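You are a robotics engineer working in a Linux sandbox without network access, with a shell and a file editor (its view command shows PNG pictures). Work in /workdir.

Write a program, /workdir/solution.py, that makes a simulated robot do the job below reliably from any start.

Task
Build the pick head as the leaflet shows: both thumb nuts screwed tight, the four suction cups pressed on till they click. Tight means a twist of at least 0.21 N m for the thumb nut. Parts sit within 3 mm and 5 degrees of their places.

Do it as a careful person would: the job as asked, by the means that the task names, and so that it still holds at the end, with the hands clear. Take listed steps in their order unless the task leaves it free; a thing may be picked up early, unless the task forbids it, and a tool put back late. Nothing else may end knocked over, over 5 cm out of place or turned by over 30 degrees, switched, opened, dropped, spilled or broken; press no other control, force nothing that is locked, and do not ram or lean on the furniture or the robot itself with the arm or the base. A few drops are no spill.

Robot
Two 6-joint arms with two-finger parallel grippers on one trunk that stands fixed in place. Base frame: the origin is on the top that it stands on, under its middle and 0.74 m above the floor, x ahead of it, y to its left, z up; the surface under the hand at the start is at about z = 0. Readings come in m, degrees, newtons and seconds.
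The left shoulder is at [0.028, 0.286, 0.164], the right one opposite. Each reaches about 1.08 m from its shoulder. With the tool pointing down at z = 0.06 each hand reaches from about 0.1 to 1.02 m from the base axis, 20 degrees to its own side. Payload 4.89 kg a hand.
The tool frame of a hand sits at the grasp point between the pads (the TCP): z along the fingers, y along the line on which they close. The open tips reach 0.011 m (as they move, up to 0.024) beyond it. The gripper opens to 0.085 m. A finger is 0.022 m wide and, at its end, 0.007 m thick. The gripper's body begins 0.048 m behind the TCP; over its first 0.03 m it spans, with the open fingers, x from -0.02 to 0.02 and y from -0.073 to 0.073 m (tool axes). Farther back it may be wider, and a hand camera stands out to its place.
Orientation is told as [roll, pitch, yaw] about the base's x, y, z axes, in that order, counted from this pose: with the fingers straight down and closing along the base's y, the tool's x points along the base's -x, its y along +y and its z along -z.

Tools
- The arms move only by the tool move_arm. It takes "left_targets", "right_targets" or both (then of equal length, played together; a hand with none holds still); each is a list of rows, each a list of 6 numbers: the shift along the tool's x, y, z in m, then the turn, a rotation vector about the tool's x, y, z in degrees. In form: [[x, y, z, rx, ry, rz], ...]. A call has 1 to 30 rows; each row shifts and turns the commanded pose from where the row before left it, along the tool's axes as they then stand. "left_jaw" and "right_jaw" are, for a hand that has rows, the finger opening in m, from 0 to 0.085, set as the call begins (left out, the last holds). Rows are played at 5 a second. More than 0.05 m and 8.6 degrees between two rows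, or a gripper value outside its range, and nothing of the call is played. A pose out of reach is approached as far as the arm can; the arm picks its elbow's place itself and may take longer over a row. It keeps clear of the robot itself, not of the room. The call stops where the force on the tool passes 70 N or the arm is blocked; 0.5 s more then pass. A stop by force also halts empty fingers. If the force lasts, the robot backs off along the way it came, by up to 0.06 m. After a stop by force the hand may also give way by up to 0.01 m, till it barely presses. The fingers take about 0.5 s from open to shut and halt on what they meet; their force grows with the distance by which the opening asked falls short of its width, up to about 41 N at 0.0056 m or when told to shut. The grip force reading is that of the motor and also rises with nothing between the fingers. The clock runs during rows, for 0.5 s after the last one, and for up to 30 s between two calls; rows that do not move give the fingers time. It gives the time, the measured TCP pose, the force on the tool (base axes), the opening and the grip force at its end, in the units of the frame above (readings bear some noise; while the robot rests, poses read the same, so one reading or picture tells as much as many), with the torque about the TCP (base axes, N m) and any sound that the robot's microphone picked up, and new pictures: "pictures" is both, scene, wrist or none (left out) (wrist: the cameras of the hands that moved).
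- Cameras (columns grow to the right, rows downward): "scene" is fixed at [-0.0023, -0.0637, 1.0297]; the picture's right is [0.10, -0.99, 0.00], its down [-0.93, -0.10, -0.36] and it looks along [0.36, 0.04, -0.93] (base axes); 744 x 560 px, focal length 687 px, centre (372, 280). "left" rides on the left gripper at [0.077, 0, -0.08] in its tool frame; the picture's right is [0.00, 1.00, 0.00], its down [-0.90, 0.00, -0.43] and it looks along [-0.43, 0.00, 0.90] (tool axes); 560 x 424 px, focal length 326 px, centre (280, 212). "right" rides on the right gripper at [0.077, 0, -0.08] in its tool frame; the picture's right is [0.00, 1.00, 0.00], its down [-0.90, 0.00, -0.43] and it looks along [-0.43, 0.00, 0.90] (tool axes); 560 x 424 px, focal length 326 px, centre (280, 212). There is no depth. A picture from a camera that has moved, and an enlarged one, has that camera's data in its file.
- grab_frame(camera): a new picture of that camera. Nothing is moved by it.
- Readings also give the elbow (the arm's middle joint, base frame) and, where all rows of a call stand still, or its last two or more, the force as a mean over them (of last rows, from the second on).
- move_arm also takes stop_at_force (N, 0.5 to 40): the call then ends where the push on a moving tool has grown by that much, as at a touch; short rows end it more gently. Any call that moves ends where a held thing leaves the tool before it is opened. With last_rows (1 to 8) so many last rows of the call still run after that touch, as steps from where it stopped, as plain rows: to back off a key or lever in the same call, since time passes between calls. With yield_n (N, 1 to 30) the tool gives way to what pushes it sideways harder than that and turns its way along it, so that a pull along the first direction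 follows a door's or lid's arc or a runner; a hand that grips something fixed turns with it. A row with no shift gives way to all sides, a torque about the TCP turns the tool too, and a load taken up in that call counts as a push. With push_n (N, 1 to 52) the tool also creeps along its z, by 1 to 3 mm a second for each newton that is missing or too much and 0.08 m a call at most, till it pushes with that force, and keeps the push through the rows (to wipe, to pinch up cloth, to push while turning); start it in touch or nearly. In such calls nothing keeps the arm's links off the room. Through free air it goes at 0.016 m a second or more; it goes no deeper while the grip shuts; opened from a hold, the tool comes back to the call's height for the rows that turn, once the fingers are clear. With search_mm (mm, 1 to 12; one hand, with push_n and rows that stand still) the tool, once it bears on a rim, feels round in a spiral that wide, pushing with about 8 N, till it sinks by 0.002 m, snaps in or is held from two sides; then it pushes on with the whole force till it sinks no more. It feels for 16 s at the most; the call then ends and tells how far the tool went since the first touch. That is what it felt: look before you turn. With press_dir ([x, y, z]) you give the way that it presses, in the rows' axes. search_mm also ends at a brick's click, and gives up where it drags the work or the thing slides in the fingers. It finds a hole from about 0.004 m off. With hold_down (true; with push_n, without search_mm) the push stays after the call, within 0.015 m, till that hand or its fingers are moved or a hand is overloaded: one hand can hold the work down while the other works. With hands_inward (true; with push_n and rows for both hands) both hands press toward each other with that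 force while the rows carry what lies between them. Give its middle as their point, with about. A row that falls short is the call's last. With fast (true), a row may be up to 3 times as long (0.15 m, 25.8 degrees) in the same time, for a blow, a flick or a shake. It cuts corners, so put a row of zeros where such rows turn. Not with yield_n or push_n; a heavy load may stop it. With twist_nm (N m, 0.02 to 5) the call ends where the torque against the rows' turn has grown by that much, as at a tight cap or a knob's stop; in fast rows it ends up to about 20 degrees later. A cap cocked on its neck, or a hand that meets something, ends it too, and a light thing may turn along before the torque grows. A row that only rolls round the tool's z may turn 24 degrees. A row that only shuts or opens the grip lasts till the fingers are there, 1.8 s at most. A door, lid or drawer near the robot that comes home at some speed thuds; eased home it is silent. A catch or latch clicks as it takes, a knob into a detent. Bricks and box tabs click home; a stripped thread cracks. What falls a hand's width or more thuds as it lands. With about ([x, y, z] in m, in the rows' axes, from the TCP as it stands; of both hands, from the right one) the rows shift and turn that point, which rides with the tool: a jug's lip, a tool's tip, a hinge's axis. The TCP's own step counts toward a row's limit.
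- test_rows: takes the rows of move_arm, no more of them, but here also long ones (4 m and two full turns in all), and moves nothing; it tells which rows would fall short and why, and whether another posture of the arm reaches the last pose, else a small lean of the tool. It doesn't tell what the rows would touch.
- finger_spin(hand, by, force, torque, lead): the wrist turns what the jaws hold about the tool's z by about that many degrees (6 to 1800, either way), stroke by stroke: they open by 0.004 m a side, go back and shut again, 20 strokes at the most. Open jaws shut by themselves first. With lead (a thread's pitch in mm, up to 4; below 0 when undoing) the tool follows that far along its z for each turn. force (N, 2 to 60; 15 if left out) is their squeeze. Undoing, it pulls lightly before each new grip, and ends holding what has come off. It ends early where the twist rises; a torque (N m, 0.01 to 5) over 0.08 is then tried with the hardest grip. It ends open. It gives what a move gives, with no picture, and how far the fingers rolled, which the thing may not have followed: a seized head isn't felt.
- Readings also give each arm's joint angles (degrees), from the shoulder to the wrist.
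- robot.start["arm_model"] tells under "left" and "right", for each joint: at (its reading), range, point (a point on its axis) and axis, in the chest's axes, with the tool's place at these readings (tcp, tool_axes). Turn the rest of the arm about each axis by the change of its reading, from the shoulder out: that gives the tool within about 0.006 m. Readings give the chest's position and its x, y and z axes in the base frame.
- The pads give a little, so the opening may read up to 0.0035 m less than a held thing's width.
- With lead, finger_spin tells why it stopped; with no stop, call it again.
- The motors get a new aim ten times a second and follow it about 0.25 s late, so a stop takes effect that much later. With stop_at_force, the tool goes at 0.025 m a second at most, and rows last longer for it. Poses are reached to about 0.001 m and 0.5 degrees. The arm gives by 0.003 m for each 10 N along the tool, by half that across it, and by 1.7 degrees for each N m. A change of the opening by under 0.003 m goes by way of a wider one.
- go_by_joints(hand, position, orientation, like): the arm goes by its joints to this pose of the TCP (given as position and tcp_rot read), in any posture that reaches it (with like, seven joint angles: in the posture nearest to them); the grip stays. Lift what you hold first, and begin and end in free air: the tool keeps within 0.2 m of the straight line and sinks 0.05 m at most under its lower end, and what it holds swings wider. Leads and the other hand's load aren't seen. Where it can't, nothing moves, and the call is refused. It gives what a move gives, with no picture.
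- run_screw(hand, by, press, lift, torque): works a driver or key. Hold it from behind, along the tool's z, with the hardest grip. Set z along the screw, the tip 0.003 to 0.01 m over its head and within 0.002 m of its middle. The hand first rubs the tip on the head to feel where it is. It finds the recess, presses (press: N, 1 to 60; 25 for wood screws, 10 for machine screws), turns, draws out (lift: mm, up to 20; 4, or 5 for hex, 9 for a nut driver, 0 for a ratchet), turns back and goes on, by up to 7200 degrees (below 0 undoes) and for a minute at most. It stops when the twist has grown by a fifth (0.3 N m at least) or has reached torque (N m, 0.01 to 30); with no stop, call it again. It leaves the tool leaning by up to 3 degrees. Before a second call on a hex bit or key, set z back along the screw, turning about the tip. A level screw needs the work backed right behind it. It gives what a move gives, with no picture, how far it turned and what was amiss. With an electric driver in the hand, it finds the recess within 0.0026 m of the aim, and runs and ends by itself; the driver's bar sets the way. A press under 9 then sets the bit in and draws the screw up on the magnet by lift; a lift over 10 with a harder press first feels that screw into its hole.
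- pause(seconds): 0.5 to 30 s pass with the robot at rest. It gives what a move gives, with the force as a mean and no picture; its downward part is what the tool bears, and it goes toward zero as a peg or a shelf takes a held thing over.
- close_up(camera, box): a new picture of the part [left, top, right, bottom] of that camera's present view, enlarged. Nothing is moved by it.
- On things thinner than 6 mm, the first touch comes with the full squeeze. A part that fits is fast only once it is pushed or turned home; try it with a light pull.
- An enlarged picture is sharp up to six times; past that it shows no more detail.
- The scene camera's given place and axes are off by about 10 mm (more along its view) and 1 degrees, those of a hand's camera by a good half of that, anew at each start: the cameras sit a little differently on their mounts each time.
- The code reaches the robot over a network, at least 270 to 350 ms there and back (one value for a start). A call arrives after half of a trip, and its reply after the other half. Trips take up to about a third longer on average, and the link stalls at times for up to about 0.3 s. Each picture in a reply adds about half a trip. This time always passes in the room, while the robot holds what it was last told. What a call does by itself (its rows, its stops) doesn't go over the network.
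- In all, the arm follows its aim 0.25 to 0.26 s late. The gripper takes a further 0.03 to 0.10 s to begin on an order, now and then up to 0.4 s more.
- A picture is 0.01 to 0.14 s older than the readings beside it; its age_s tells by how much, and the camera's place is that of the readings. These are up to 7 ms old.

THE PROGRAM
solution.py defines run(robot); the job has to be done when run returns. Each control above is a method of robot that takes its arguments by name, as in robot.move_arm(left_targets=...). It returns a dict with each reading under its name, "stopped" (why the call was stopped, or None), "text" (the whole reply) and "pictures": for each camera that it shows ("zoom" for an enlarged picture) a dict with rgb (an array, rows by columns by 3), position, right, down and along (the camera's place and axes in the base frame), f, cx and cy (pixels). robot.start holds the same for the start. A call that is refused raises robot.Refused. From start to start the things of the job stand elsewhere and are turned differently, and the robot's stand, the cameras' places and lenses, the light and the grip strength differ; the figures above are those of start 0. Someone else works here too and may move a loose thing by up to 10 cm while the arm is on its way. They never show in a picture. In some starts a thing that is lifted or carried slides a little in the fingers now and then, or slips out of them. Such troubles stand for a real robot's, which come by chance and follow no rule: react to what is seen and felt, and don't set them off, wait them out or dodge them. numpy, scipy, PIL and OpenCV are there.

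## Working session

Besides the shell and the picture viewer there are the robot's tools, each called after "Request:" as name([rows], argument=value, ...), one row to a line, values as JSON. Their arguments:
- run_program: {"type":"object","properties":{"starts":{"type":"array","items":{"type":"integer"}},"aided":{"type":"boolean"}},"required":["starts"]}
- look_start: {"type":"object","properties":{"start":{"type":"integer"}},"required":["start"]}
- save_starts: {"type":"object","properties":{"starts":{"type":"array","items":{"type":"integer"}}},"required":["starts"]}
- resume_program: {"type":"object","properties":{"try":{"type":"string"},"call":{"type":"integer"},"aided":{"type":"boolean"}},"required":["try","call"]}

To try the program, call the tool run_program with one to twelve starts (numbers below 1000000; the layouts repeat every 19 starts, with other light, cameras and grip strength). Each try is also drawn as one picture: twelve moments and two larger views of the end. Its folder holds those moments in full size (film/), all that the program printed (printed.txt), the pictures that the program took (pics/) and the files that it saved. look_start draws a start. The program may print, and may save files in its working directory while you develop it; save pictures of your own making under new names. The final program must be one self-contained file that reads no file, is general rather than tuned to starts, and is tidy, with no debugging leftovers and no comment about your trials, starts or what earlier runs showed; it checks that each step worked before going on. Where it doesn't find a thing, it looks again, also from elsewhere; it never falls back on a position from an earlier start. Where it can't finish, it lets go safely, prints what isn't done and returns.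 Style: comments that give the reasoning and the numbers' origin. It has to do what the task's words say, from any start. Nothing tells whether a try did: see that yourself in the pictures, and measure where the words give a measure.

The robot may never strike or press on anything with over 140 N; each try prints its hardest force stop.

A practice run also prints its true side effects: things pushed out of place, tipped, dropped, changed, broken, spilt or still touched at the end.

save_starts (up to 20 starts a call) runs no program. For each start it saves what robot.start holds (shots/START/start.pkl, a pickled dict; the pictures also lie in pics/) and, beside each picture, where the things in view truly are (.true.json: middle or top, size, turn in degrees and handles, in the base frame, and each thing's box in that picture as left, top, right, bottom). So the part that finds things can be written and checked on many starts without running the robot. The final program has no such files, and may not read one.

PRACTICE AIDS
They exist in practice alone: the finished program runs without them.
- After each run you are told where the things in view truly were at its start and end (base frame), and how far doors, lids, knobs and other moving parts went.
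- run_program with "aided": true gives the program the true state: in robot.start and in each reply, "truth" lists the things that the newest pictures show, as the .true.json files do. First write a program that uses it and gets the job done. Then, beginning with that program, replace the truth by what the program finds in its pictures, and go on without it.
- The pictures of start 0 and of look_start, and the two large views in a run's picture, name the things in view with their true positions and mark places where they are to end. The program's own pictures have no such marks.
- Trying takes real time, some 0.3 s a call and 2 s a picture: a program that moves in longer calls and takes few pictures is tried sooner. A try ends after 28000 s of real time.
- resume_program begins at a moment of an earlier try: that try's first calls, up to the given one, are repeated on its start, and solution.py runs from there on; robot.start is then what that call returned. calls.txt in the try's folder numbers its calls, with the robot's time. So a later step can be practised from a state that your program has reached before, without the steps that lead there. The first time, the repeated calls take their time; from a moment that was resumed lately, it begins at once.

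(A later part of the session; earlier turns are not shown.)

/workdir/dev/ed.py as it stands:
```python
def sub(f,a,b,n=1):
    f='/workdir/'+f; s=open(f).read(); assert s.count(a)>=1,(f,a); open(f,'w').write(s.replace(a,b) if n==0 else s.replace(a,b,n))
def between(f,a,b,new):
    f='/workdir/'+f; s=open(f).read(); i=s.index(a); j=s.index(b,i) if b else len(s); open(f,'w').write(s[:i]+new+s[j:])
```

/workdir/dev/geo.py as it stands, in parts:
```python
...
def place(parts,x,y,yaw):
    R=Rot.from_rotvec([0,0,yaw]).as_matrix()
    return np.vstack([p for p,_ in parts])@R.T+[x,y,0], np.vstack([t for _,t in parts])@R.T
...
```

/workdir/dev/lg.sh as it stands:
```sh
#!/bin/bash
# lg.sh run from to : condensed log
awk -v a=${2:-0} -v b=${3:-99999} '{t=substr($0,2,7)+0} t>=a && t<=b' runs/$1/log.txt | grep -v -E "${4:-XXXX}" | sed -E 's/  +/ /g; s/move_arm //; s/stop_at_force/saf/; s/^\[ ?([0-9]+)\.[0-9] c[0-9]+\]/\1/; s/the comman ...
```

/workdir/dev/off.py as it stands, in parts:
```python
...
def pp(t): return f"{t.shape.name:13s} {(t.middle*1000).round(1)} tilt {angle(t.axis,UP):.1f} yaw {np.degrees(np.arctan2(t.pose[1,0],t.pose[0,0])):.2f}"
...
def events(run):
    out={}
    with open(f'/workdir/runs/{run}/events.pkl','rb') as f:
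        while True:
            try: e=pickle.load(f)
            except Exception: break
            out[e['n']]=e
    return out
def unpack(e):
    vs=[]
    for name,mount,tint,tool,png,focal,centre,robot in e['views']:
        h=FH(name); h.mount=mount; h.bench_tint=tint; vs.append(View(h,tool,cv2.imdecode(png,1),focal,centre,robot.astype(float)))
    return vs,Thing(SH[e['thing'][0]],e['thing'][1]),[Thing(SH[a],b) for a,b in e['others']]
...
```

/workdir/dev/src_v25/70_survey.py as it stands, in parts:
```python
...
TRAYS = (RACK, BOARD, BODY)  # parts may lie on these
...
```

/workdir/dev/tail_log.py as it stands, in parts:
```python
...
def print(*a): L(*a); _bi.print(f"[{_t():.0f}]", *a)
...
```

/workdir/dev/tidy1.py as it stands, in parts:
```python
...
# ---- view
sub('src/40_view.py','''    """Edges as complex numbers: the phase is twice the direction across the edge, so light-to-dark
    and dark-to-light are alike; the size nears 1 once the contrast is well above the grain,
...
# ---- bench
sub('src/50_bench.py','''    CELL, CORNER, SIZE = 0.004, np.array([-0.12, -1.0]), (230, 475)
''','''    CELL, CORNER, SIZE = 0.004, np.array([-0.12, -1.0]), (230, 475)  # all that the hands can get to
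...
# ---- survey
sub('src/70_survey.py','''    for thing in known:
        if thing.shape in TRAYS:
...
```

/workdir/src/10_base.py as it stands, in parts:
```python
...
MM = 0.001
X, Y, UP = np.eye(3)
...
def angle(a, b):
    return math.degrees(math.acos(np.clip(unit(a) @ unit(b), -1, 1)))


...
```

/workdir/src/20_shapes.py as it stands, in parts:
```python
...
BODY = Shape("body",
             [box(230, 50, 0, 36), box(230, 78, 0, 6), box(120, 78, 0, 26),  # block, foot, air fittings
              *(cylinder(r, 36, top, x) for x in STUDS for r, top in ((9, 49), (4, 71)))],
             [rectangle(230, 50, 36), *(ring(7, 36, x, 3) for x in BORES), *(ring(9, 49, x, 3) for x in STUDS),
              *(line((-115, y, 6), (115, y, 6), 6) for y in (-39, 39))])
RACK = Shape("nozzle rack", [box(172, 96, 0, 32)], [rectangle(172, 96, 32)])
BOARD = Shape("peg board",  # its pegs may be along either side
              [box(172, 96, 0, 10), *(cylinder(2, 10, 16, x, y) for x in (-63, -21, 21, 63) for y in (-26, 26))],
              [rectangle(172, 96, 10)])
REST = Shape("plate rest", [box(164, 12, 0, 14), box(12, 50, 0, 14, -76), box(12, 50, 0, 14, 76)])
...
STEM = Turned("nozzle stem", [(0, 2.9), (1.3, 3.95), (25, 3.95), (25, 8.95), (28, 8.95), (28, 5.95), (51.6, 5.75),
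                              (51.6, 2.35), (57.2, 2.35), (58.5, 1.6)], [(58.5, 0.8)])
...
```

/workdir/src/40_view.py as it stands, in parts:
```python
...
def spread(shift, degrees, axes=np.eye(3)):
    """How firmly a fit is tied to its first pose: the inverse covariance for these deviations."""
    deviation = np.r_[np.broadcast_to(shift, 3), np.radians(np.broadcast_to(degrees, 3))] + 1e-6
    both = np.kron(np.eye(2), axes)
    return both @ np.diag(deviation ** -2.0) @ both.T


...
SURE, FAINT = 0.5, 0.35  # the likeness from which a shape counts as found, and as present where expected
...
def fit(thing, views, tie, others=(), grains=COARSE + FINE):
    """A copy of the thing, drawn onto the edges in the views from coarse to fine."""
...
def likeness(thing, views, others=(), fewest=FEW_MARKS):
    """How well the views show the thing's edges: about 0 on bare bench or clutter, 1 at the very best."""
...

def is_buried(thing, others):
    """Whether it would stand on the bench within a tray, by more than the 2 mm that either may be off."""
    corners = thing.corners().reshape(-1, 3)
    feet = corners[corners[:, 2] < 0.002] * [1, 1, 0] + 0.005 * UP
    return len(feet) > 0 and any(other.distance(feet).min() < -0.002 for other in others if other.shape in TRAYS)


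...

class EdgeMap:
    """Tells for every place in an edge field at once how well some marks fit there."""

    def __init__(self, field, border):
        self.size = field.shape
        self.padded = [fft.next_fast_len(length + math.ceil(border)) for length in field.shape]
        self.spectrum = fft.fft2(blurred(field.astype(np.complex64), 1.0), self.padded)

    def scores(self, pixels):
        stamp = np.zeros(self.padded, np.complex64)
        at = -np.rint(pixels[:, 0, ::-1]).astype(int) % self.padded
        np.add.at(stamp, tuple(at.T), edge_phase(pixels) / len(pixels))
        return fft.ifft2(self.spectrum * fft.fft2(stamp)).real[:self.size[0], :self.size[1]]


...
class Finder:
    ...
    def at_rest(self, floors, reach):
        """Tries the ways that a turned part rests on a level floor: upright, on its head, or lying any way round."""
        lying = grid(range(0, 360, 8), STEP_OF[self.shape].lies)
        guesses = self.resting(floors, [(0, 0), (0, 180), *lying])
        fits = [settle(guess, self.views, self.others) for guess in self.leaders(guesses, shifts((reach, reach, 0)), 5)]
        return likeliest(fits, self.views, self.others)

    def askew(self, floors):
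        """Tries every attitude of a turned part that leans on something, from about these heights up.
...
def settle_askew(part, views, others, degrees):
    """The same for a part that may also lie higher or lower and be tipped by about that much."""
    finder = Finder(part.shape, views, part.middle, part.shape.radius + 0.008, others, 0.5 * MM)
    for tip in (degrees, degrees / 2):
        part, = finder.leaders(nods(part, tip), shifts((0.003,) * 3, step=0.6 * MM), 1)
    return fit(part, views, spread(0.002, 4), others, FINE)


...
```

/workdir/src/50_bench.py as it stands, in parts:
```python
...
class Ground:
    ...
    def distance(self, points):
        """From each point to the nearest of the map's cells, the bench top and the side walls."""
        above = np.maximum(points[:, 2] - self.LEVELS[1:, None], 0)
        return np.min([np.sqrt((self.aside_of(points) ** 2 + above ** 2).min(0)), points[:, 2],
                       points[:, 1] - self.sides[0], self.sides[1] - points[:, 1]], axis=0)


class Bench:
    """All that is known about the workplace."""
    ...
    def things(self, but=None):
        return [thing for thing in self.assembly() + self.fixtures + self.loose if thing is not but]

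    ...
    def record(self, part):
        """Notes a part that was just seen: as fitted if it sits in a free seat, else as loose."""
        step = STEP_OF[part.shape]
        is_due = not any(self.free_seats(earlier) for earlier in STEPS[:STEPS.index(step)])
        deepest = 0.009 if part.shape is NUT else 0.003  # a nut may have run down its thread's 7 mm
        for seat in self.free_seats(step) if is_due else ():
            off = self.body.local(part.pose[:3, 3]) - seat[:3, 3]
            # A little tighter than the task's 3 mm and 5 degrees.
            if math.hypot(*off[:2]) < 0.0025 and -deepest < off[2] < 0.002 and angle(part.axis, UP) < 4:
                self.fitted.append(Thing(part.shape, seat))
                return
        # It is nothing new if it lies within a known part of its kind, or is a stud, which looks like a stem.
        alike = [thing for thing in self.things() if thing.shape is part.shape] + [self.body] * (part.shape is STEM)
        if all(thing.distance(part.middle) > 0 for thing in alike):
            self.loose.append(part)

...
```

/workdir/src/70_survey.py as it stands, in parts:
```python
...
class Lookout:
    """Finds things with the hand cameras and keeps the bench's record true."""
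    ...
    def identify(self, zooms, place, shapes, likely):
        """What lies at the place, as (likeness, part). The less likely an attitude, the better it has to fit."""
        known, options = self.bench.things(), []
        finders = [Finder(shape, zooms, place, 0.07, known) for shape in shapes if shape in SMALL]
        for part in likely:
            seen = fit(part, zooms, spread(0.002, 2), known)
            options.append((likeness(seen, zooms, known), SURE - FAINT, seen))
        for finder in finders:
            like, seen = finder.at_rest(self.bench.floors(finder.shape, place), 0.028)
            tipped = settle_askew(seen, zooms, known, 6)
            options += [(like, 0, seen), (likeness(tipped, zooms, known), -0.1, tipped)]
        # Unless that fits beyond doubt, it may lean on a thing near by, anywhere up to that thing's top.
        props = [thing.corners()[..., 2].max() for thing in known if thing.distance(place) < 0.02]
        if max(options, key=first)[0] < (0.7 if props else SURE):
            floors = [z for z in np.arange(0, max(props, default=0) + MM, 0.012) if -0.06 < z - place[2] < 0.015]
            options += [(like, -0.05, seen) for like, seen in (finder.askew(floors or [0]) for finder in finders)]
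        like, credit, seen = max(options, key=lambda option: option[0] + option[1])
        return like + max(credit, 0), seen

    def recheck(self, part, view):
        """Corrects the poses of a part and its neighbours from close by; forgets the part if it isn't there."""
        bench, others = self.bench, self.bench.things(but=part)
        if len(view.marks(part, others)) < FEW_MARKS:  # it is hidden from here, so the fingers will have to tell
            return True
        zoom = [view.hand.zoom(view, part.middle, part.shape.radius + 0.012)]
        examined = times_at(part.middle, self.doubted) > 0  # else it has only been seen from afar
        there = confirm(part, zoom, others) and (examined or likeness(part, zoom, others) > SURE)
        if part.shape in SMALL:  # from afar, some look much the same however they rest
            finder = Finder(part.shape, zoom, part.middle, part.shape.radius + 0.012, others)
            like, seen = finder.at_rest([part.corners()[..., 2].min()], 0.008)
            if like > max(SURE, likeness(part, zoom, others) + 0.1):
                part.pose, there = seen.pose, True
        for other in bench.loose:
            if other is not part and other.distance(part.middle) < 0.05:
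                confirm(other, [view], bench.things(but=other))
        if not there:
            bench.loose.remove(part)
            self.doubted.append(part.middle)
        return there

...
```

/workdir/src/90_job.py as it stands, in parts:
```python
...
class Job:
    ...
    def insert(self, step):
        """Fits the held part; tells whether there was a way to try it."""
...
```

View /workdir/pics/m.png

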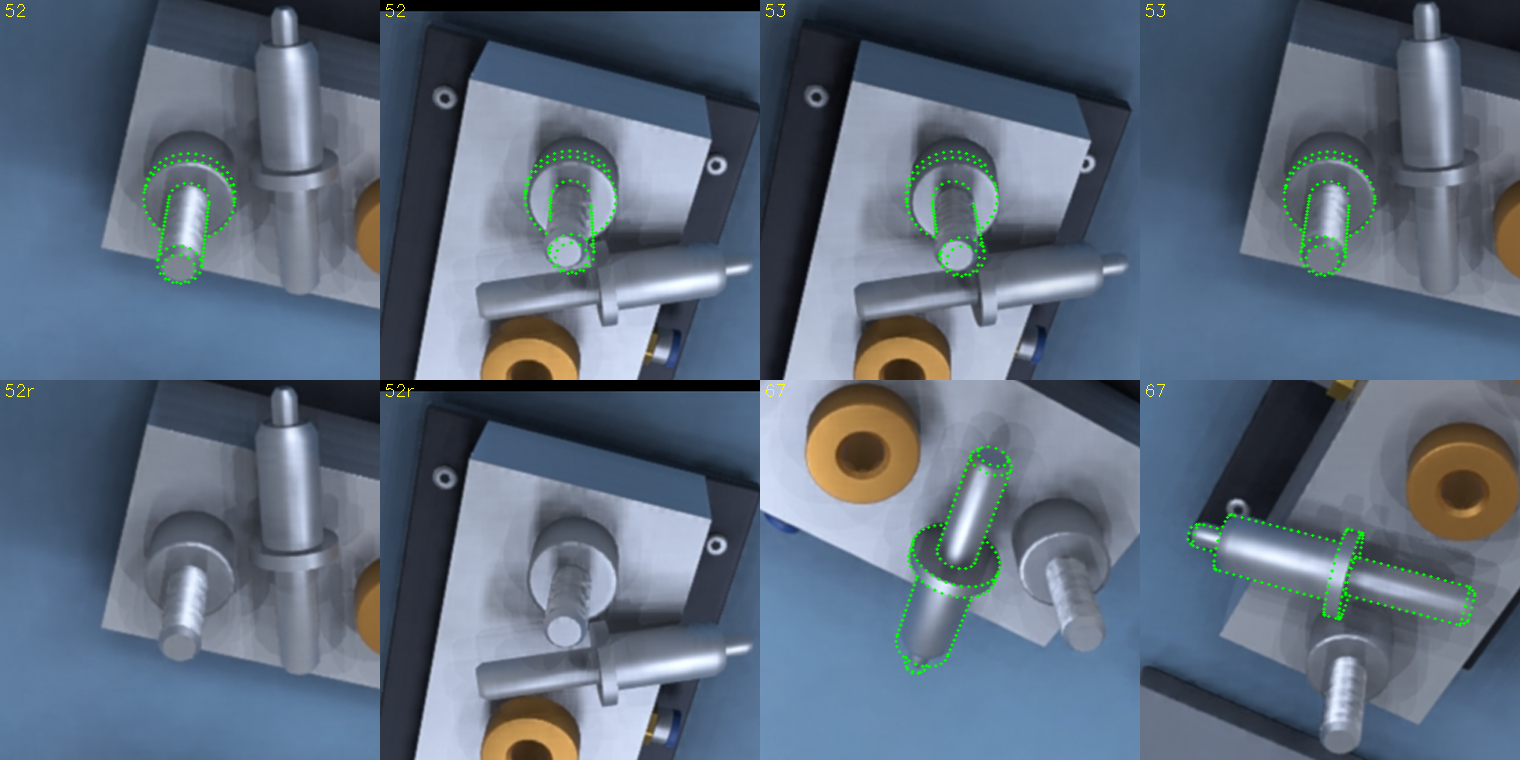

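```bash
cd /workdir && python3 - <<'E'
import sys; sys.path.insert(0,'dev')
from ed import *
between('src/40_view.py','def is_buried(','class EdgeMap','''def is_phantom(thing, others):
    """Whether it can't be there: on the bench within a tray, by over the 2 mm that either may be off, or in a stud."""
    corners = thing.corners().reshape(-1, 3)
    feet = corners[corners[:, 2] < 0.002] * [1, 1, 0] + 0.005 * UP
    if len(feet) and any(other.distance(feet).min() < -0.002 for other in others if other.shape in TRAYS):
        return True
    # A stud looks just like a stem on its head.
    return thing.shape is STEM and any(other.distance(thing.middle) < 0 for other in others if other.shape is BODY)


def likeliest(things, views, others):
    """The one that the views show best and that can be there, as (likeness, thing)."""
    return max(((likeness(thing, views, others) - is_phantom(thing, others), thing) for thing in things), key=first)


''')
sub('src/50_bench.py','''        # It is nothing new if it lies within a known part of its kind, or is a stud, which looks like a stem.
        alike = [thing for thing in self.things() if thing.shape is part.shape] + [self.body] * (part.shape is STEM)
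        if all(thing.distance(part.middle) > 0 for thing in alike):
''','''        # It is nothing new if it lies within a known part of its kind.
        if all(thing.distance(part.middle) > 0 for thing in self.things() if thing.shape is part.shape):
''')
between('src/70_survey.py','''        for part in likely:
            seen = fit(''','''    def recheck''','''        for part in likely:
            options.append((*likeliest([fit(part, zooms, spread(0.002, 2), known)], zooms, known), SURE - FAINT))
        for finder in finders:
            like, seen = finder.at_rest(self.bench.floors(finder.shape, place), 0.028)
            options += [(like, seen, 0), (*likeliest([settle_askew(seen, zooms, known, 6)], zooms, known), -0.1)]
        # Unless that fits beyond doubt, it may lean on a thing near by, anywhere up to that thing's top.
        props = [thing.corners()[..., 2].max() for thing in known if thing.distance(place) < 0.02]
        if max(options, key=first)[0] < (0.7 if props else SURE):
            floors = [z for z in np.arange(0, max(props, default=0) + MM, 0.012) if -0.06 < z - place[2] < 0.015]
            options += [(*finder.askew(floors or [0]), -0.05) for finder in finders]
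        like, seen, credit = max(options, key=lambda option: option[0] + option[2])
        return like + max(credit, 0), seen

''')
E
grep -n is_buried -r src dev/*.py; ls dev/*.py; cat > dev/idall.py <<'E'
# replay every logged close search with the present source and compare with the logged result
from off import *
import os,re
runs=[os.path.basename(r) for p in sys.argv[1:] for r in sorted(glob.glob('/workdir/runs/'+p))]
for r in runs:
    if not os.path.exists(f'/workdir/runs/{r}/events.pkl'): continue
    log=open(f'/workdir/runs/{r}/log.txt').read()
    for n,e in events(r).items():
        if e['tag']!='search' or e['thing'][0]=='keeper plate': continue
        vs,t,o=unpack(e); B=Bench.__new__(Bench); B.body=o[0]; B.fitted=[]; B.fixtures=[x for x in o if x.shape in(RACK,BOARD,REST)]; B.loose=[x for x in o[1:] if x not in B.fixtures]
        like,s=Lookout([],B).identify(vs,e['start'],[t.shape],[])
        old=float(re.search(rf'#{n} search .* L([-\d.]+)',log)[1]); d=math.dist(s.middle,t.middle)*1000
        if (d>1.5 or angle(s.axis,t.axis)>6) and max(like,old)>.45: print(r,n,'old',pp(t),old,'| new',pp(s),round(like,2),flush=True)
print('done')
E
cd dev; (OMP_NUM_THREADS=1 timeout 500 python3 idall.py '033_*' '032_*' > /tmp/a.txt 2>&1 &  OMP_NUM_THREADS=1 timeout 500 python3 idall.py '031_*' '029_*' > /tmp/b.txt 2>&1; wait); cat /tmp/a.txt /tmp/b.txt
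```

```text
dev/t54.py:3:E=events('029_start486'); vs,t,o=unpack(E[88]); print(pp(t),is_buried(t,o))
dev/t54.py:17:            if is_buried(t,o) and r!='029_start486': print(r,e['n'],e['tag'],pp(t))
dev/ed.py
dev/ev.py
dev/geo.py
dev/lib0.py
dev/lib1.py
dev/lib2.py
dev/map.py
dev/mc.py
dev/mc2.py
dev/mc2d.py
dev/mc2old.py
dev/mont.py
dev/off.py
dev/rings.py
dev/st1.py
dev/st2.py
dev/t1.py
dev/t10.py
dev/t11.py
dev/t12.py
dev/t13.py
dev/t14.py
dev/t14b.py
dev/t15.py
dev/t16.py
dev/t17.py
dev/t18.py
dev/t19.py
dev/t2.py
dev/t20.py
dev/t21.py
dev/t22.py
dev/t23.py
dev/t24.py
dev/t25.py
dev/t3.py
dev/t30.py
dev/t31.py
dev/t32.py
dev/t33.py
dev/t34.py
dev/t35.py
dev/t36.py
dev/t37.py
dev/t38.py
dev/t39.py
dev/t4.py
dev/t40.py
dev/t41.py
dev/t42.py
dev/t43.py
dev/t45.py
dev/t46.py
dev/t47.py
dev/t48.py
dev/t49.py
dev/t5.py
dev/t50.py
dev/t51.py
dev/t52.py
dev/t53.py
dev/t54.py
dev/t55.py
dev/t6.py
dev/t7.py
dev/t8.py
dev/t9.py
dev/tail_break.py
dev/tail_drop.py
dev/tail_log.py
dev/tail_nut.py
dev/tail_off.py
dev/tail_ped.py
dev/tail_reach.py
dev/tail_survey.py
dev/tidy1.py
dev/unused.py
033_start1910 52 old nozzle stem   [280.9 -95.   43.8] tilt 175.9 yaw -174.83 0.62 | new nozzle stem   [266.9 -77.5  44.6] tilt 100.8 yaw 30.60 0.54
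033_start1910 53 old nozzle stem   [281. -95.  44.] tilt 176.1 yaw -175.41 0.61 | new nozzle stem   [266.9 -77.6  45.2] tilt 100.7 yaw 20.21 0.56
done
done
```

```bash
cd /workdir && ls runs/*/events.pkl | wc -l; grep -H "setback" runs/03[123]_*/printed.txt | grep -v "left the fingers" | sed 's/runs.//; s/.printed.txt//'
```

```text
88
031_start1405:[1066] setback: the right arm fell short
031_start1405:[1108] setback: the suction cup didn't go in
031_start1405:[1130] setback: the suction cup didn't go in
031_start1405:[1152] setback: the suction cup didn't go in
031_start1708:[696] setback: the fingers didn't get the thumb nut
031_start1708:[766] setback: the left arm fell short
031_start1708:[820] setback: the left arm fell short
031_start1910:[192] setback: the fingers didn't get the guide bush
032_start2226:[865] setback: a suction cup isn't where it was
032_start2497:[350] setback: there is no room to grip a guide bush
032_start2497:[423] setback: there is no room to grip a guide bush
032_start2497:[450] setback: there is no room to grip a guide bush
032_start2497:[477] setback: there is no room to grip a guide bush
032_start2631:[256] setback: the fingers didn't get the guide bush
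032_start3158:[230] setback: the fingers didn't get the guide bush
032_start3297:[385] setback: the nozzle stem didn't go in
032_start3438:[518] setback: the keeper plate didn't go in
032_start3438:[1036] setback: the right arm fell short
032_start3555:[747] setback: the nut didn't come tight
033_start1910:[611] setback: the nozzle stem didn't go in
033_start1910:[639] setback: the nozzle stem didn't go in
033_start1910:[670] setback: the nozzle stem doesn't look seated
033_start2091:[956] setback: the suction cup didn't go in
033_start3555:[170] setback: the fingers didn't get the guide bush
033_start56:[582] setback: the keeper plate doesn't look seated
```

```bash
cd /workdir && for r in 032_start3297 032_start3438 031_start1405; do echo "== $r"; grep -B9 -A9 -E "didn't go in|look seated" runs/$r/log.txt | grep -v _jaw | cut -c1-215; done
```

```text
== 032_start3297
[ 343.3 c190]   #47 _rck/recheck stem [419.9 200.4   9.1] t97.7 d[ 0.3 -0.1] 0.3 L0.64 
[ 346.0 c192]     move_arm l {'stop_at_force': 6} at [441.5 213.6  27.5] [0.1, 37.9, 30.2] op24.3 F[0.2, -0.6, 0.0] T-0.02
[ 352.6 c194] insert
[ 362.4 c198]   #48 load stem [280.3 -49.2 119.5] t0.3 d[ 0. -0.  0.] 0.0 L0.20
[ 362.4 c198]   #49 approach/track_body body [279.7   4.8  35.5] t0.0 d[-0.4 -0.2] -0.0 L0.79 
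[ 364.8 c200]     move_arm l {'stop_at_force': 6} at [285.1 -68.8  96.8] [0.0, -60.2, 104.9] op11.2 F[0.2, -0.2, 1.5] T-0.01 stopped in row 4 (left hand): the force on the tool changed by as much as was asked; the c
[ 366.3 c201]     move_arm l {'stop_at_force': 12} at [284.8 -69.4  96.8] [0.4, -60.3, 104.5] op11.2 F[-0.3, -0.1, 1.6] T-0.02 stopped in row 3 (left hand): the force on the tool changed by as much as was asked; the
[ 367.7 c202]     move_arm l {'push_n': 12, 'search_mm': 3} at [286.3 -68.7  94.3] [0.7, -60.0, 100.8] op11.2 F[-1.6, 0.6, 7.1] T0.04 the left tool went since the first touch: [0.0017, 0.0007, -0.0025]
[ 385.1 c202] setback: the nozzle stem didn't go in
[ 385.1 c202] recover
[ 385.1 c203]     move_arm l {'stop_at_force': 6} at [286.8 -68.9 139.3] [-0.2, -59.8, 102.1] op11.2 F[-0.1, 0.1, -0.3] T-0.01
[ 388.3 c203] insert
[ 389.8 c206]   #50 load stem [279.7 -50.2 120.2] t0.5 d[-0.5 -0.2  2. ] 0.2 L0.51
[ 389.8 c206]   #51 approach/track_body body [279.6   5.   35.5] t0.0 d[-0.2  0.2] 0.1 L0.81 
[ 392.2 c208]     move_arm l {'stop_at_force': 6} at [285.4 -69.4  94.4] [-0.2, -59.8, 105.0] op11.2 F[0.3, 0.8, 0.8] T0.01 stopped in row 4 (left hand): the force on the tool changed by as much as was asked; the co
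[ 393.8 c209]     move_arm l {'stop_at_force': 12} at [285.3 -69.5  94.1] [-0.2, -60.3, 104.9] op11.2 F[-0.3, 0.1, 1.0] T0.04 stopped in row 3 (left hand): the force on the tool changed by as much as was asked; the 
[ 395.2 c210]     move_arm l {'push_n': 12, 'search_mm': 3} at [287.  -73.9  81.9] [-0.3, -60.3, 104.5] op11.2 F[-0.6, -0.2, -0.9] T0.03 the left tool went since the first touch: [0.0013, -0.0038, -0.0122] stopped i
[ 411.6 c214]   #52 sight_on_body/track_body body [279.9   5.   35.5] t0.0 d[ 0.4 -0. ] -0.0 L0.66 
== 032_start3438
[ 482.2 c242]   #50 _rck/recheck plate [434.2 -28.8  17.8] t0.3 d[0.4 1.1] -0.1 L0.98 
[ 484.9 c244]     move_arm r {'stop_at_force': 6} at [433.4 -29.   32.5] [0.2, -0.3, 76.2] op41.8 F[-0.2, -1.2, 0.2] T-0.01
[ 491.7 c246] insert
[ 493.6 c249]   #51 load plate [347.1 -44.5 116.9] t0.1 d[ 0. -0.  0.] 0.0 L0.90
[ 493.6 c249]   #52 approach/track_body body [279.8 -44.4  35.5] t0.0 d[0.2 0.1] 0.0 L0.78 
[ 497.2 c252]     move_arm r {'stop_at_force': 6} at [279.8 -43.1  90.8] [0.1, -0.1, 90.2] op30.1 F[0.5, 0.0, 0.0] T0.0 stopped in row 5 (right hand): the force on the tool changed by as much as was asked; the comma
[ 499.1 c253]     move_arm r {'stop_at_force': 12} at [279.8 -43.2  90.8] [0.1, -0.1, 90.2] op30.1 F[-0.4, 0.5, 0.8] T-0.02 stopped in row 3 (right hand): the force on the tool changed by as much as was asked; the c
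[ 500.5 c254]     move_arm r {'push_n': 12, 'search_mm': 3} at [279.6 -41.5  90.4] [0.0, -0.6, 91.9] op30.1 F[-1.6, -1.8, 5.8] T0.06 the right tool went since the first touch: [-0.0001, 0.0019, -0.0002]
[ 517.7 c254] setback: the keeper plate didn't go in
[ 517.7 c254] recover
[ 517.7 c255]     move_arm r {'stop_at_force': 6} at [280.7 -40.5 130.3] [0.0, -0.2, 91.9] op30.1 F[0.1, -0.1, -0.6] T0.0
[ 520.8 c255] insert
[ 522.4 c258]   #53 load plate [214.  -42.6 117.6] t0.1 d[0. 0. 0.] 0.0 L0.91
[ 522.4 c258]   #54 approach/track_body body [279.6 -45.1  35.5] t0.0 d[-0.2 -0.7] -0.0 L0.92 
[ 526.1 c261]     move_arm r {'stop_at_force': 6} at [280.5 -45.6  70.1] [-0.2, -0.2, 90.0] op30.1 F[-0.5, 3.9, -0.5] T0.03 stopped in row 9 (right hand): the force on the tool changed by as much as was asked; the c
[ 533.6 c265]   #55 sight_on_body/track_body body [280.  -45.   35.5] t0.0 d[0.4 0.1] -0.0 L0.97 
[ 533.6 c266]   #56 seat plate [280.7 -45.4  52.1] t0.3 L0.93 
[ 533.6 c266] pick nut [ 373.1 -247.     7. ] t0.0 right [ 373. -247.   26.] lean0 jaw40 f2 w28 gf2
== 031_start1405
[1075.5 c374]   #87 approach/track_body body [277.5 -45.1  35.5] t0.0 d[0. 0.] 0.0 L0.24 NO
[1075.5 c374] refind_body
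[1084.9 c378]   #88 refind_body/track_body body [276.9 -45.3  35.5] t0.0 d[-0.5 -0.3] 0.0 L0.86 
[1084.9 c378]   #89 refind_body/track_body body [276.9 -45.3  35.5] t0.0 d[ 2.  -0.2] -1.0 L0.87 
[1092.4 c381]   #90 load cup [278.6   8.9 144.9] t0.2 d[0. 0. 0.] 0.0 L0.47
[1092.4 c381]   #91 approach/track_body body [276.6 -45.4  35.5] t0.0 d[-0.3 -0.1] 0.1 L0.80 
[1095.9 c383]     move_arm r {'stop_at_force': 6} at [278.   -0.5 108. ] [-0.1, 29.6, -91.0] op16.6 F[0.7, 0.1, 1.4] T0.0 stopped in row 4 (right hand): the force on the tool changed by as much as was asked; the com
[1097.6 c384]     move_arm r {'stop_at_force': 12} at [277.8  -0.9 107.9] [0.2, 30.0, -90.8] op16.6 F[-0.6, 0.1, 2.2] T0.01 stopped in row 2 (right hand): the force on the tool changed by as much as was asked; the c
[1099.0 c385]     move_arm r {'push_n': 12, 'search_mm': 3} at [277.8   2.9 101.3] [0.2, 29.9, -90.8] op16.6 F[-0.1, -0.8, 1.5] T0.01 the right tool went since the first touch: [0.0, 0.0034, -0.0062] stopped in row 
[1108.3 c385] setback: the suction cup didn't go in
[1108.3 c385] recover
[1108.3 c386]     move_arm r {'stop_at_force': 6} at [277.5   2.9 165.8] [0.2, 29.8, -90.8] op16.3 F[-0.2, -0.6, -0.7] T-0.01
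[1112.6 c386] insert
[1114.2 c389]   #92 load cup [277.9   8.6 143.8] t0.2 d[ 0. -0.  0.] 0.0 L0.46
[1114.2 c389]   #93 approach/track_body body [276.6 -45.6  35.5] t0.0 d[ 0.  -0.2] 0.0 L0.84 
[1117.6 c391]     move_arm r {'stop_at_force': 6} at [277.9  -0.9 107.8] [0.1, 29.7, -90.8] op16.3 F[0.5, -0.2, 0.4] T0.04 stopped in row 4 (right hand): the force on the tool changed by as much as was asked; the co
[1119.2 c392]     move_arm r {'stop_at_force': 12} at [277.5  -1.  107.8] [0.0, 29.6, -90.8] op16.3 F[-0.2, -0.6, 1.9] T0.03 stopped in row 2 (right hand): the force on the tool changed by as much as was asked; the 
[1120.6 c393]     move_arm r {'push_n': 12, 'search_mm': 3} at [279.2   1.4 101.1] [-0.4, 30.3, -90.9] op16.3 F[0.0, 0.1, 2.0] T-0.01 the right tool went since the first touch: [0.0017, 0.0025, -0.0065] stopped in r
[1130.1 c393] setback: the suction cup didn't go in
[1130.1 c393] recover
[1130.1 c394]     move_arm r {'stop_at_force': 6} at [279.    1.5 165.9] [-0.4, 30.3, -90.9] op16.3 F[0.7, 0.1, 0.0] T-0.01
[1134.3 c394] insert
[1135.9 c397]   #94 load cup [278.2   8.1 143.9] t0.2 d[0. 0. 0.] 0.0 L0.46
[1135.9 c397]   #95 approach/track_body body [276.6 -45.5  35.5] t0.0 d[-0.   0.1] 0.0 L0.86 
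[1139.5 c399]     move_arm r {'stop_at_force': 6} at [277.8  -1.5 107.5] [0.3, 29.5, -90.5] op16.3 F[0.3, -0.2, 0.3] T-0.03 stopped in row 4 (right hand): the force on the tool changed by as much as was asked; the c
[1141.2 c400]     move_arm r {'stop_at_force': 12} at [277.8  -1.4 107.5] [-0.3, 29.5, -91.3] op16.3 F[0.2, -0.2, 1.5] T0.02 stopped in row 2 (right hand): the force on the tool changed by as much as was asked; the 
[1142.7 c401]     move_arm r {'push_n': 12, 'search_mm': 3} at [279.    1.7 101.1] [-0.5, 30.0, -91.2] op16.3 F[-0.4, -0.2, 2.5] T-0.03 the right tool went since the first touch: [0.0013, 0.0031, -0.0063] stopped in
[1151.9 c401] setback: the suction cup didn't go in
[1151.9 c401] recover
[1151.9 c402]     move_arm r {'stop_at_force': 6} at [280.    1.8 165.4] [-0.5, 30.0, -91.2] op16.3 F[0.2, -0.4, 0.0] T0.0
[1156.2 c402] set_down
[1159.4 c405]   #96 load cup [199.6  -0.6  74.4] t0.0 d[0. 0. 0.] 0.0 L0.48
[1159.4 c406]     move_arm r {'stop_at_force': 6} at [199.3  -9.8  29.8] [0.0, 29.5, -89.9] op16.3 F[0.8, 0.3, -0.5] T0.02
[1167.9 c408] examine [199.   0.   8.]
[1175.5 c414]   #97 search cup [199.5  -2.2   9.7] t0.3 L0.96
[1175.5 c414] pick cup [199.5  -2.2   9.7] t0.3 right [199.  -2.  27.] lean0 jaw30 f5 w18 gf4
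[1179.4 c417]   #98 _rck/recheck cup [199.1  -2.4   9.7] t0.3 d[-0.4 -0.2] -0.0 L0.80 
```

```bash
cd /workdir && python3 - <<'E'
import glob,re
for f in sorted(glob.glob('runs/0[23]*/log.txt')):
    L=open(f).read().split('\n'); what=None
    for i,l in enumerate(L):
        m=re.search(r'\] pick (\w+)',l)
        if m: what=m[1]
        if 'search_mm' in l and what=='cup':
            print(f.split('/')[1], 'FAIL' if 'setback' in L[i+1] else 'ok', re.sub(r".*'search_mm': \d\} ",'',l)[:330])
E
```

```text
023_start37 FAIL at [284.3  13.3 102.9] [0.1, 26.3, 44.3] op16.9 F[0.4, 1.1, 2.1] T0.01 the right tool went since the first touch: [-0.0018, -0.0035, -0.0072] stopped in row 3 (right hand): it sank and bears again, or is held from two sides; the commanded pose is now the measured one
023_start37 FAIL at [284.8  14.4 102.3] [0.4, 25.8, 44.5] op16.9 F[0.6, 0.3, 1.7] T0.0 the right tool went since the first touch: [-0.0007, -0.0027, -0.0064] stopped in row 3 (right hand): it sank and bears again, or is held from two sides; the commanded pose is now the measured one
023_start37 ok at [284.9  15.5 101.6] [-0.1, 25.8, 44.2] op16.9 F[-0.6, 0.1, 1.8] T-0.01 the right tool went since the first touch: [-0.0015, -0.0016, -0.007] heard: snap stopped in row 3 (right hand): it sank and bears again, or is held from two sides; the commanded pose is now the measured one
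023_start45 ok at [278.6 -44.6  96.6] [0.1, -46.2, 89.8] op16.7 F[0.2, -0.9, 2.0] T0.02 the right tool went since the first touch: [0.0008, -0.0009, -0.0011] heard: snap stopped in row 3 (right hand): it sank and bears again, or is held from two sides; the commanded pose is now the measured one
023_start92 FAIL at [233.5  63.5 101.8] [-1.0, -18.5, -133.5] op16.4 F[-1.8, 1.4, 1.7] T-0.04 the left tool went since the first touch: [0.0029, -0.0018, 0.0002] stopped in row 3 (left hand): it sank and bears again, or is held from two sides; the commanded pose is now the measured one
023_start92 ok at [230.9  65.2 100.5] [0.2, -19.9, -134.9] op16.4 F[1.1, -0.3, 1.4] T0.0 the left tool went since the first touch: [0.0005, 0.0004, -0.0009] heard: snap stopped in row 3 (left hand): it sank and bears again, or is held from two sides; the commanded pose is now the measured one
024_start38 ok at [ 277.9 -112.5   99.3] [-0.3, 0.1, 44.6] op16.6 F[0.5, -0.4, 1.2] T0.0 the right tool went since the first touch: [0.0003, 0.0003, -0.0007] heard: snap stopped in row 3 (right hand): it sank and bears again, or is held from two sides; the commanded pose is now the measured one
025_start25 ok at [229.9  18.6 100.1] [0.0, -30.7, -105.0] op16.9 F[0.1, -0.4, 1.5] T-0.01 the right tool went since the first touch: [-0.0009, -0.0013, -0.0064] heard: snap stopped in row 3 (right hand): it sank and bears again, or is held from two sides; the commanded pose is now the measured one
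025_start33 ok at [277.6 -50.2  97.7] [-0.1, 0.0, 59.7] op16.3 F[0.7, 0.6, -0.2] T0.02 the right tool went since the first touch: [0.0005, 0.0002, -0.0009] heard: snap stopped in row 3 (right hand): it sank and bears again, or is held from two sides; the commanded pose is now the measured one
027_start56 FAIL at [294.2  -7.3  95.7] [0.5, -60.3, -121.6] op16.6 F[-1.7, 0.1, 8.2] T-0.06 the left tool went since the first touch: [0.0023, 0.0004, -0.0001]
027_start56 FAIL at [290.1  -9.4  95.8] [0.1, -60.0, -120.7] op16.6 F[0.6, 2.2, 7.5] T0.02 the left tool went since the first touch: [0.0006, -0.0022, 0.0001]
027_start64 FAIL at [290.6 -42.9 101.8] [0.0, 48.4, -60.7] op16.4 F[-3.6, 0.3, 7.6] T0.05 the right tool went since the first touch: [0.0014, 0.0012, -0.0004]
027_start64 FAIL at [289.7 -41.5 101.6] [-0.2, 48.3, -61.6] op16.4 F[-2.3, -1.1, 11.6] T0.01 the right tool went since the first touch: [0.0006, 0.0027, -0.0002]
027_start64 FAIL at [290.7 -45.9 102.1] [0.1, 48.1, -60.4] op16.4 F[-1.8, 2.4, 8.3] T0.03 the right tool went since the first touch: [0.0015, -0.002, 0.0003]
027_start67 ok at [280.  -13.4  96.6] [-0.3, 0.1, 179.8] op16.7 F[-0.7, 0.3, 1.3] T0.03 the left tool went since the first touch: [0.0001, 0.0001, -0.0008] heard: snap stopped in row 3 (left hand): it sank and bears again, or is held from two sides; the commanded pose is now the measured one
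027_start67 ok at [269.5 -67.6  92. ] [-0.2, -60.7, 60.1] op16.4 F[0.4, -0.3, 0.0] T0.0 the left tool went since the first touch: [-0.0003, -0.0005, -0.0009] heard: snap stopped in row 3 (left hand): it sank and bears again, or is held from two sides; the commanded pose is now the measured one
027_start67 ok at [279.7   1.2  93.1] [-1.1, 60.2, -90.7] op17.0 F[-1.3, 0.3, 0.4] T0.02 the right tool went since the first touch: [0.0, 0.0007, -0.0013] heard: snap stopped in row 3 (right hand): it sank and bears again, or is held from two sides; the commanded pose is now the measured one
029_start132 FAIL at [286.9  12.4 101.5] [0.4, 28.8, 29.4] op16.5 F[-0.1, 1.1, 2.3] T0.01 the right tool went since the first touch: [-0.0037, -0.0024, -0.0084] stopped in row 3 (right hand): it sank and bears again, or is held from two sides; the commanded pose is now the measured one
029_start132 ok at [289.7  13.4  99.6] [0.7, 27.4, 29.0] op16.5 F[-0.4, 0.3, 1.1] T-0.01 the right tool went since the first touch: [-0.0014, -0.002, -0.0087] heard: snap stopped in row 3 (right hand): it sank and bears again, or is held from two sides; the commanded pose is now the measured one
029_start344 FAIL at [ 281.8 -119.    84.2] [0.5, 0.0, -89.8] op17.0 F[4.7, 2.6, 7.1] T0.01 the left tool went since the first touch: [0.003, -0.007, 0.0]
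029_start344 FAIL at [ 271.9 -114.3   84.1] [0.1, -0.4, -88.9] op17.0 F[2.1, -6.3, 8.3] T-0.01 the left tool went since the first touch: [-0.0062, -0.0023, 0.0]
029_start344 FAIL at [ 274.1 -110.2   84.3] [-0.1, 0.0, -90.2] op17.0 F[-0.3, -0.8, 1.8] T0.01 the left tool went since the first touch: [-0.0037, 0.0018, 0.0] stopped in row 3 (left hand): it sank and bears again, or is held from two sides; the commanded pose is now the measured one
029_start344 FAIL at [ 270.9 -113.7   82.8] [0.7, 0.1, -134.3] op16.9 F[0.3, 0.6, 2.9] T0.02 the left tool went since the first touch: [-0.0076, -0.001, -0.0001] stopped in row 3 (left hand): it sank and bears again, or is held from two sides; the commanded pose is now the measured one
029_start344 FAIL at [ 273.6 -114.    82.9] [0.1, 0.2, -134.7] op16.9 F[0.5, -0.4, 0.8] T-0.03 the left tool went since the first touch: [-0.0044, -0.0017, 0.0] stopped in row 3 (left hand): it sank and bears again, or is held from two sides; the commanded pose is now the measured one
029_start344 FAIL at [ 283.2 -112.4   82.8] [0.1, -0.1, -135.6] op16.9 F[-0.8, 5.2, 9.6] T0.0 the left tool went since the first touch: [0.0041, 0.0001, 0.0]
029_start344 FAIL at [ 275.7 -111.7   83.9] [-0.2, 0.8, -135.8] op16.5 F[0.9, 0.9, 0.9] T0.0 the left tool went since the first touch: [-0.003, 0.0001, 0.0] stopped in row 3 (left hand): it sank and bears again, or is held from two sides; the commanded pose is now the measured one
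029_start344 FAIL at [ 275.3 -111.7   83.9] [-0.1, 1.1, -135.8] op16.5 F[0.2, 0.5, 0.8] T0.01 the left tool went since the first touch: [-0.0037, 0.0008, 0.0001] stopped in row 3 (left hand): it sank and bears again, or is held from two sides; the commanded pose is now the measured one
029_start344 FAIL at [ 275.9 -111.6   83.7] [-0.5, 0.8, -135.7] op16.5 F[0.3, 0.5, 0.8] T-0.01 the left tool went since the first touch: [-0.0029, 0.0005, 0.0001] stopped in row 3 (left hand): it sank and bears again, or is held from two sides; the commanded pose is now the measured one
029_start344 FAIL at [ 278.8 -114.    82.7] [-0.3, -0.2, -59.9] op16.6 F[-0.1, -0.1, 0.4] T0.01 the left tool went since the first touch: [0.0018, -0.0006, -0.0001] stopped in row 3 (left hand): it sank and bears again, or is held from two sides; the commanded pose is now the measured one
029_start344 FAIL at [ 282.7 -119.8   82.6] [0.1, -0.1, -60.2] op16.6 F[3.0, 4.8, 8.0] T-0.02 the left tool went since the first touch: [0.0046, -0.0062, -0.0001]
029_start344 FAIL at [ 278.4 -113.7   82.7] [-0.8, -0.1, -60.0] op16.6 F[-0.8, -0.7, 0.7] T0.02 the left tool went since the first touch: [0.0003, -0.0001, 0.0] stopped in row 3 (left hand): it sank and bears again, or is held from two sides; the commanded pose is now the measured one
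029_start344 FAIL at [269.7 -72.2  83. ] [0.3, -0.2, -135.7] op16.5 F[0.0, -4.1, 8.5] T-0.01 the left tool went since the first touch: [-0.0079, 0.0046, 0.0]
029_start344 FAIL at [273.2 -77.4  82.9] [0.1, 0.4, -135.7] op16.5 F[-0.1, 0.1, 1.3] T-0.01 the left tool went since the first touch: [-0.0042, 0.0001, 0.0] stopped in row 3 (left hand): it sank and bears again, or is held from two sides; the commanded pose is now the measured one
029_start344 FAIL at [281.5 -76.6  82.7] [0.1, 0.0, -135.2] op16.5 F[0.1, 2.9, 8.6] T0.01 the left tool went since the first touch: [0.0037, 0.0007, 0.0]
029_start344 FAIL at [ 275.7 -114.3   81.9] [0.4, 0.1, 135.4] op16.3 F[-5.3, -2.4, 9.5] T-0.03 the left tool went since the first touch: [-0.0024, -0.0012, -0.0003]
029_start344 FAIL at [ 277.3 -112.3   81.6] [-0.1, -0.7, 135.8] op16.3 F[-7.6, 9.1, 7.8] T-0.01 the left tool went since the first touch: [-0.0007, 0.0011, -0.0002]
029_start344 FAIL at [ 274.8 -114.8  102.4] [-0.1, 1.2, -75.7] op16.8 F[1.3, 5.3, 9.2] T-0.01 the left tool went since the first touch: [-0.0029, -0.0017, -0.0012]
029_start344 FAIL at [ 270.3 -114.   101.7] [-0.2, 0.1, -75.2] op16.8 F[-1.1, -0.5, 11.5] T-0.01 the left tool went since the first touch: [-0.0079, -0.0008, -0.0002]
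029_start344 FAIL at [ 277.1 -114.2  101.7] [0.1, 0.2, -75.3] op16.8 F[2.0, 1.1, 9.2] T-0.02 the left tool went since the first touch: [-0.0009, -0.0008, 0.0]
029_start486 ok at [283.1  -7.6  99.8] [0.6, -15.0, -135.4] op16.5 F[-0.1, 0.4, 0.9] T-0.03 the left tool went since the first touch: [-0.0021, 0.0016, -0.0062] heard: snap stopped in row 3 (left hand): it sank and bears again, or is held from two sides; the commanded pose is now the measured one
029_start628 ok at [277.2 -52.5  95.6] [2.1, -0.3, -14.6] op16.2 F[-0.5, -0.1, 0.7] T0.02 the right tool went since the first touch: [-0.0008, -0.0024, -0.0001] heard: snap stopped in row 3 (right hand): it sank and bears again, or is held from two sides; the commanded pose is now the measured one
029_start770 ok at [278.4 -42.  100. ] [-0.1, -15.5, -89.1] op16.3 F[-1.0, 0.1, 2.5] T0.03 the left tool went since the first touch: [-0.0007, 0.0005, -0.0009] heard: snap stopped in row 3 (left hand): it sank and bears again, or is held from two sides; the commanded pose is now the measured one
031_start1001 ok at [276.9 -48.7  97.4] [0.2, -0.3, 45.3] op16.2 F[-1.0, 0.2, 0.3] T0.01 the left tool went since the first touch: [0.0002, 0.0, -0.0008] heard: snap stopped in row 3 (left hand): it sank and bears again, or is held from two sides; the commanded pose is now the measured one
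031_start1001 ok at [276.6  60.6  98.4] [-0.4, 0.2, 60.4] op16.4 F[1.0, 0.2, -0.1] T0.01 the left tool went since the first touch: [0.0001, -0.0003, -0.0012] heard: snap stopped in row 3 (left hand): it sank and bears again, or is held from two sides; the commanded pose is now the measured one
031_start1304 ok at [283.5 -53.1 100. ] [0.1, -30.0, -119.4] op17.0 F[0.1, -0.3, 0.9] T-0.02 the right tool went since the first touch: [-0.0023, -0.0009, -0.0063] heard: snap stopped in row 3 (right hand): it sank and bears again, or is held from two sides; the commanded pose is now the measured one
031_start1405 FAIL at [277.8   2.9 101.3] [0.2, 29.9, -90.8] op16.6 F[-0.1, -0.8, 1.5] T0.01 the right tool went since the first touch: [0.0, 0.0034, -0.0062] stopped in row 3 (right hand): it sank and bears again, or is held from two sides; the commanded pose is now the measured one
031_start1405 FAIL at [279.2   1.4 101.1] [-0.4, 30.3, -90.9] op16.3 F[0.0, 0.1, 2.0] T-0.01 the right tool went since the first touch: [0.0017, 0.0025, -0.0065] stopped in row 3 (right hand): it sank and bears again, or is held from two sides; the commanded pose is now the measured one
031_start1405 FAIL at [279.    1.7 101.1] [-0.5, 30.0, -91.2] op16.3 F[-0.4, -0.2, 2.5] T-0.03 the right tool went since the first touch: [0.0013, 0.0031, -0.0063] stopped in row 3 (right hand): it sank and bears again, or is held from two sides; the commanded pose is now the measured one
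031_start1910 ok at [279.5 -45.2  98.7] [0.1, -15.0, -119.4] op16.5 F[0.1, 0.3, 1.0] T-0.03 the right tool went since the first touch: [-0.0018, -0.0017, -0.0063] heard: snap stopped in row 3 (right hand): it sank and bears again, or is held from two sides; the commanded pose is now the measured one
031_start344 ok at [277.8 -78.5 100. ] [0.0, 0.0, -119.5] op16.4 F[-0.9, 0.1, 2.3] T-0.03 the left tool went since the first touch: [-0.0002, 0.0, -0.0006] heard: snap stopped in row 3 (left hand): it sank and bears again, or is held from two sides; the commanded pose is now the measured one
031_start486 ok at [279.8 -14.2  99.8] [-0.3, -0.3, -60.6] op16.2 F[-0.5, -1.0, 1.8] T0.01 the right tool went since the first touch: [0.0012, -0.0007, -0.0064] heard: snap stopped in row 3 (right hand): it sank and bears again, or is held from two sides; the commanded pose is now the measured one
031_start486 ok at [277.5  21.7  99.1] [0.2, -0.5, 44.7] op16.3 F[0.5, 0.5, 1.3] T-0.01 the right tool went since the first touch: [-0.0001, -0.0017, -0.0063] heard: snap stopped in row 3 (right hand): it sank and bears again, or is held from two sides; the commanded pose is now the measured one
032_start2091 ok at [278.7 -50.3  98.7] [0.3, -0.1, -14.7] op16.2 F[0.8, 0.6, 0.6] T-0.01 the right tool went since the first touch: [-0.0024, -0.0011, -0.0064] heard: snap stopped in row 3 (right hand): it sank and bears again, or is held from two sides; the commanded pose is now the measured one
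032_start2091 ok at [277.4 -17.3  96.4] [0.0, 0.4, -105.0] op16.8 F[-0.3, 0.9, 1.1] T-0.01 the left tool went since the first touch: [-0.0019, 0.0013, -0.0064] heard: snap stopped in row 3 (left hand): it sank and bears again, or is held from two sides; the commanded pose is now the measured one
032_start2363 ok at [281.5 -22.6  98.5] [-0.2, -15.0, -120.5] op16.9 F[0.4, 0.0, 0.9] T-0.01 the right tool went since the first touch: [0.0003, -0.002, -0.0061] heard: snap stopped in row 3 (right hand): it sank and bears again, or is held from two sides; the commanded pose is now the measured one
032_start2769 ok at [282.7  69.1  99.2] [0.0, -30.5, -105.6] op16.8 F[0.1, 0.3, 0.7] T0.01 the right tool went since the first touch: [0.0018, 0.0001, -0.0062] heard: snap stopped in row 3 (right hand): it sank and bears again, or is held from two sides; the commanded pose is now the measured one
033_start1607 ok at [279.3 -49.6  98.9] [-0.2, 0.2, -30.5] op16.2 g32.0 F[0.3, 0.5, -0.1] T-0.04 the right tool went since the first touch: [0.0003, -0.0006, -0.0008] heard: snap stopped in row 3 (right hand): it sank and bears again, or is held from two sides; the commanded pose is now the measured one
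033_start1607 ok at [280.9  63.6 100.6] [-0.1, -15.2, -120.3] op16.7 g28.1 F[0.4, 0.3, 0.7] T0.0 the right tool went since the first touch: [0.0005, -0.0002, -0.0009] heard: snap stopped in row 3 (right hand): it sank and bears again, or is held from two sides; the commanded pose is now the measured one
033_start1910 ok at [275.9  59.2  97. ] [-0.1, 0.1, 15.7] op16.3 g31.9 F[0.3, 0.3, 1.2] T0.0 the left tool went since the first touch: [-0.0008, 0.0019, -0.0063] heard: snap stopped in row 3 (left hand): it sank and bears again, or is held from two sides; the commanded pose is now the measured one
033_start2091 FAIL at [278.  -12.9  97.1] [-0.1, -0.8, -90.6] op16.7 g33.7 F[0.1, -1.2, -0.3] T-0.01 the left tool went since the first touch: [0.0, 0.0035, -0.0003] stopped in row 3 (left hand): it sank and bears again, or is held from two sides; the commanded pose is now the measured one
033_start2497 ok at [281.9  67.4  99.8] [0.2, -30.2, -119.9] op16.6 g36.9 F[0.5, -1.0, 1.0] T0.02 the left tool went since the first touch: [0.0002, -0.0011, -0.0062] heard: snap stopped in row 3 (left hand): it sank and bears again, or is held from two sides; the commanded pose is now the measured one
```

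```bash
cd /workdir && python3 - <<'E'
import glob,re,collections
C=collections.Counter()
for f in sorted(glob.glob('runs/0[23]*/log.txt')):
    if f<'runs/025': continue
    L=open(f).read().split('\n'); what=None
    for i,l in enumerate(L):
        m=re.search(r'\] pick (\w+)',l)
        if m: what=m[1]
        if l.endswith('] insert'): C[what,'insert']+=1
        if 'search_mm' in l: C[what,'search']+=1
        if "didn't go in" in l: C[what,'fail']+=1
        if "look seated" in l: C[what,'unseated']+=1
for k in sorted(C): print(k,C[k])
E
W=260 dev/lg.sh 032_start3555 640 900 | grep -E "spin|seat|setback|tighten"
```

```text
('bush', 'insert') 243
('bush', 'search') 16
('cup', 'fail') 30
('cup', 'insert') 259
('cup', 'search') 54
('nut', 'insert') 122
('nut', 'search') 5
('plate', 'fail') 1
('plate', 'insert') 62
('plate', 'search') 4
('plate', 'unseated') 2
('stem', 'fail') 3
('stem', 'insert') 264
('stem', 'search') 10
('stem', 'unseated') 1
676 finger_spin r {'by': 1800, 'lead': 1.25, 'torque': 0.32} at [ 276.9 -195.5 84.4] [0.1, 0.7, 152.2] op42.9 F[-0.3, -0.1, 0.4] T0.01 fingers rolled: 477.0 strokes: 8 stopped: the twist at the wrist rose to the torque asked for
747 #68 seat nut [ 278.1 -196.2 67.4] t0.2 L0.68 
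747 setback: the nut didn't come tight
765 tighten nut [-100. 0. 67.5] t0.0
770 #70 tighten/track_body body [278.8 -95.9 35.5] t0.0 d[-0.3 0. ] -0.0 L0.90 
774 finger_spin r {'by': 1800, 'lead': 1.25, 'torque': 0.32} at [ 275.5 -197.1 89.9] [0.2, 0.1, -123.9] op42.0 F[-0.3, -0.4, 0.3] T0.02 fingers rolled: 1040.0 strokes: 7
844 finger_spin r {'by': 1800, 'lead': 1.25, 'torque': 0.32} at [ 275.3 -196.6 89.8] [-0.3, 0.2, 119.4] op41.9 F[-0.7, 0.3, -0.2] T-0.01 fingers rolled: 513.0 strokes: 8
```

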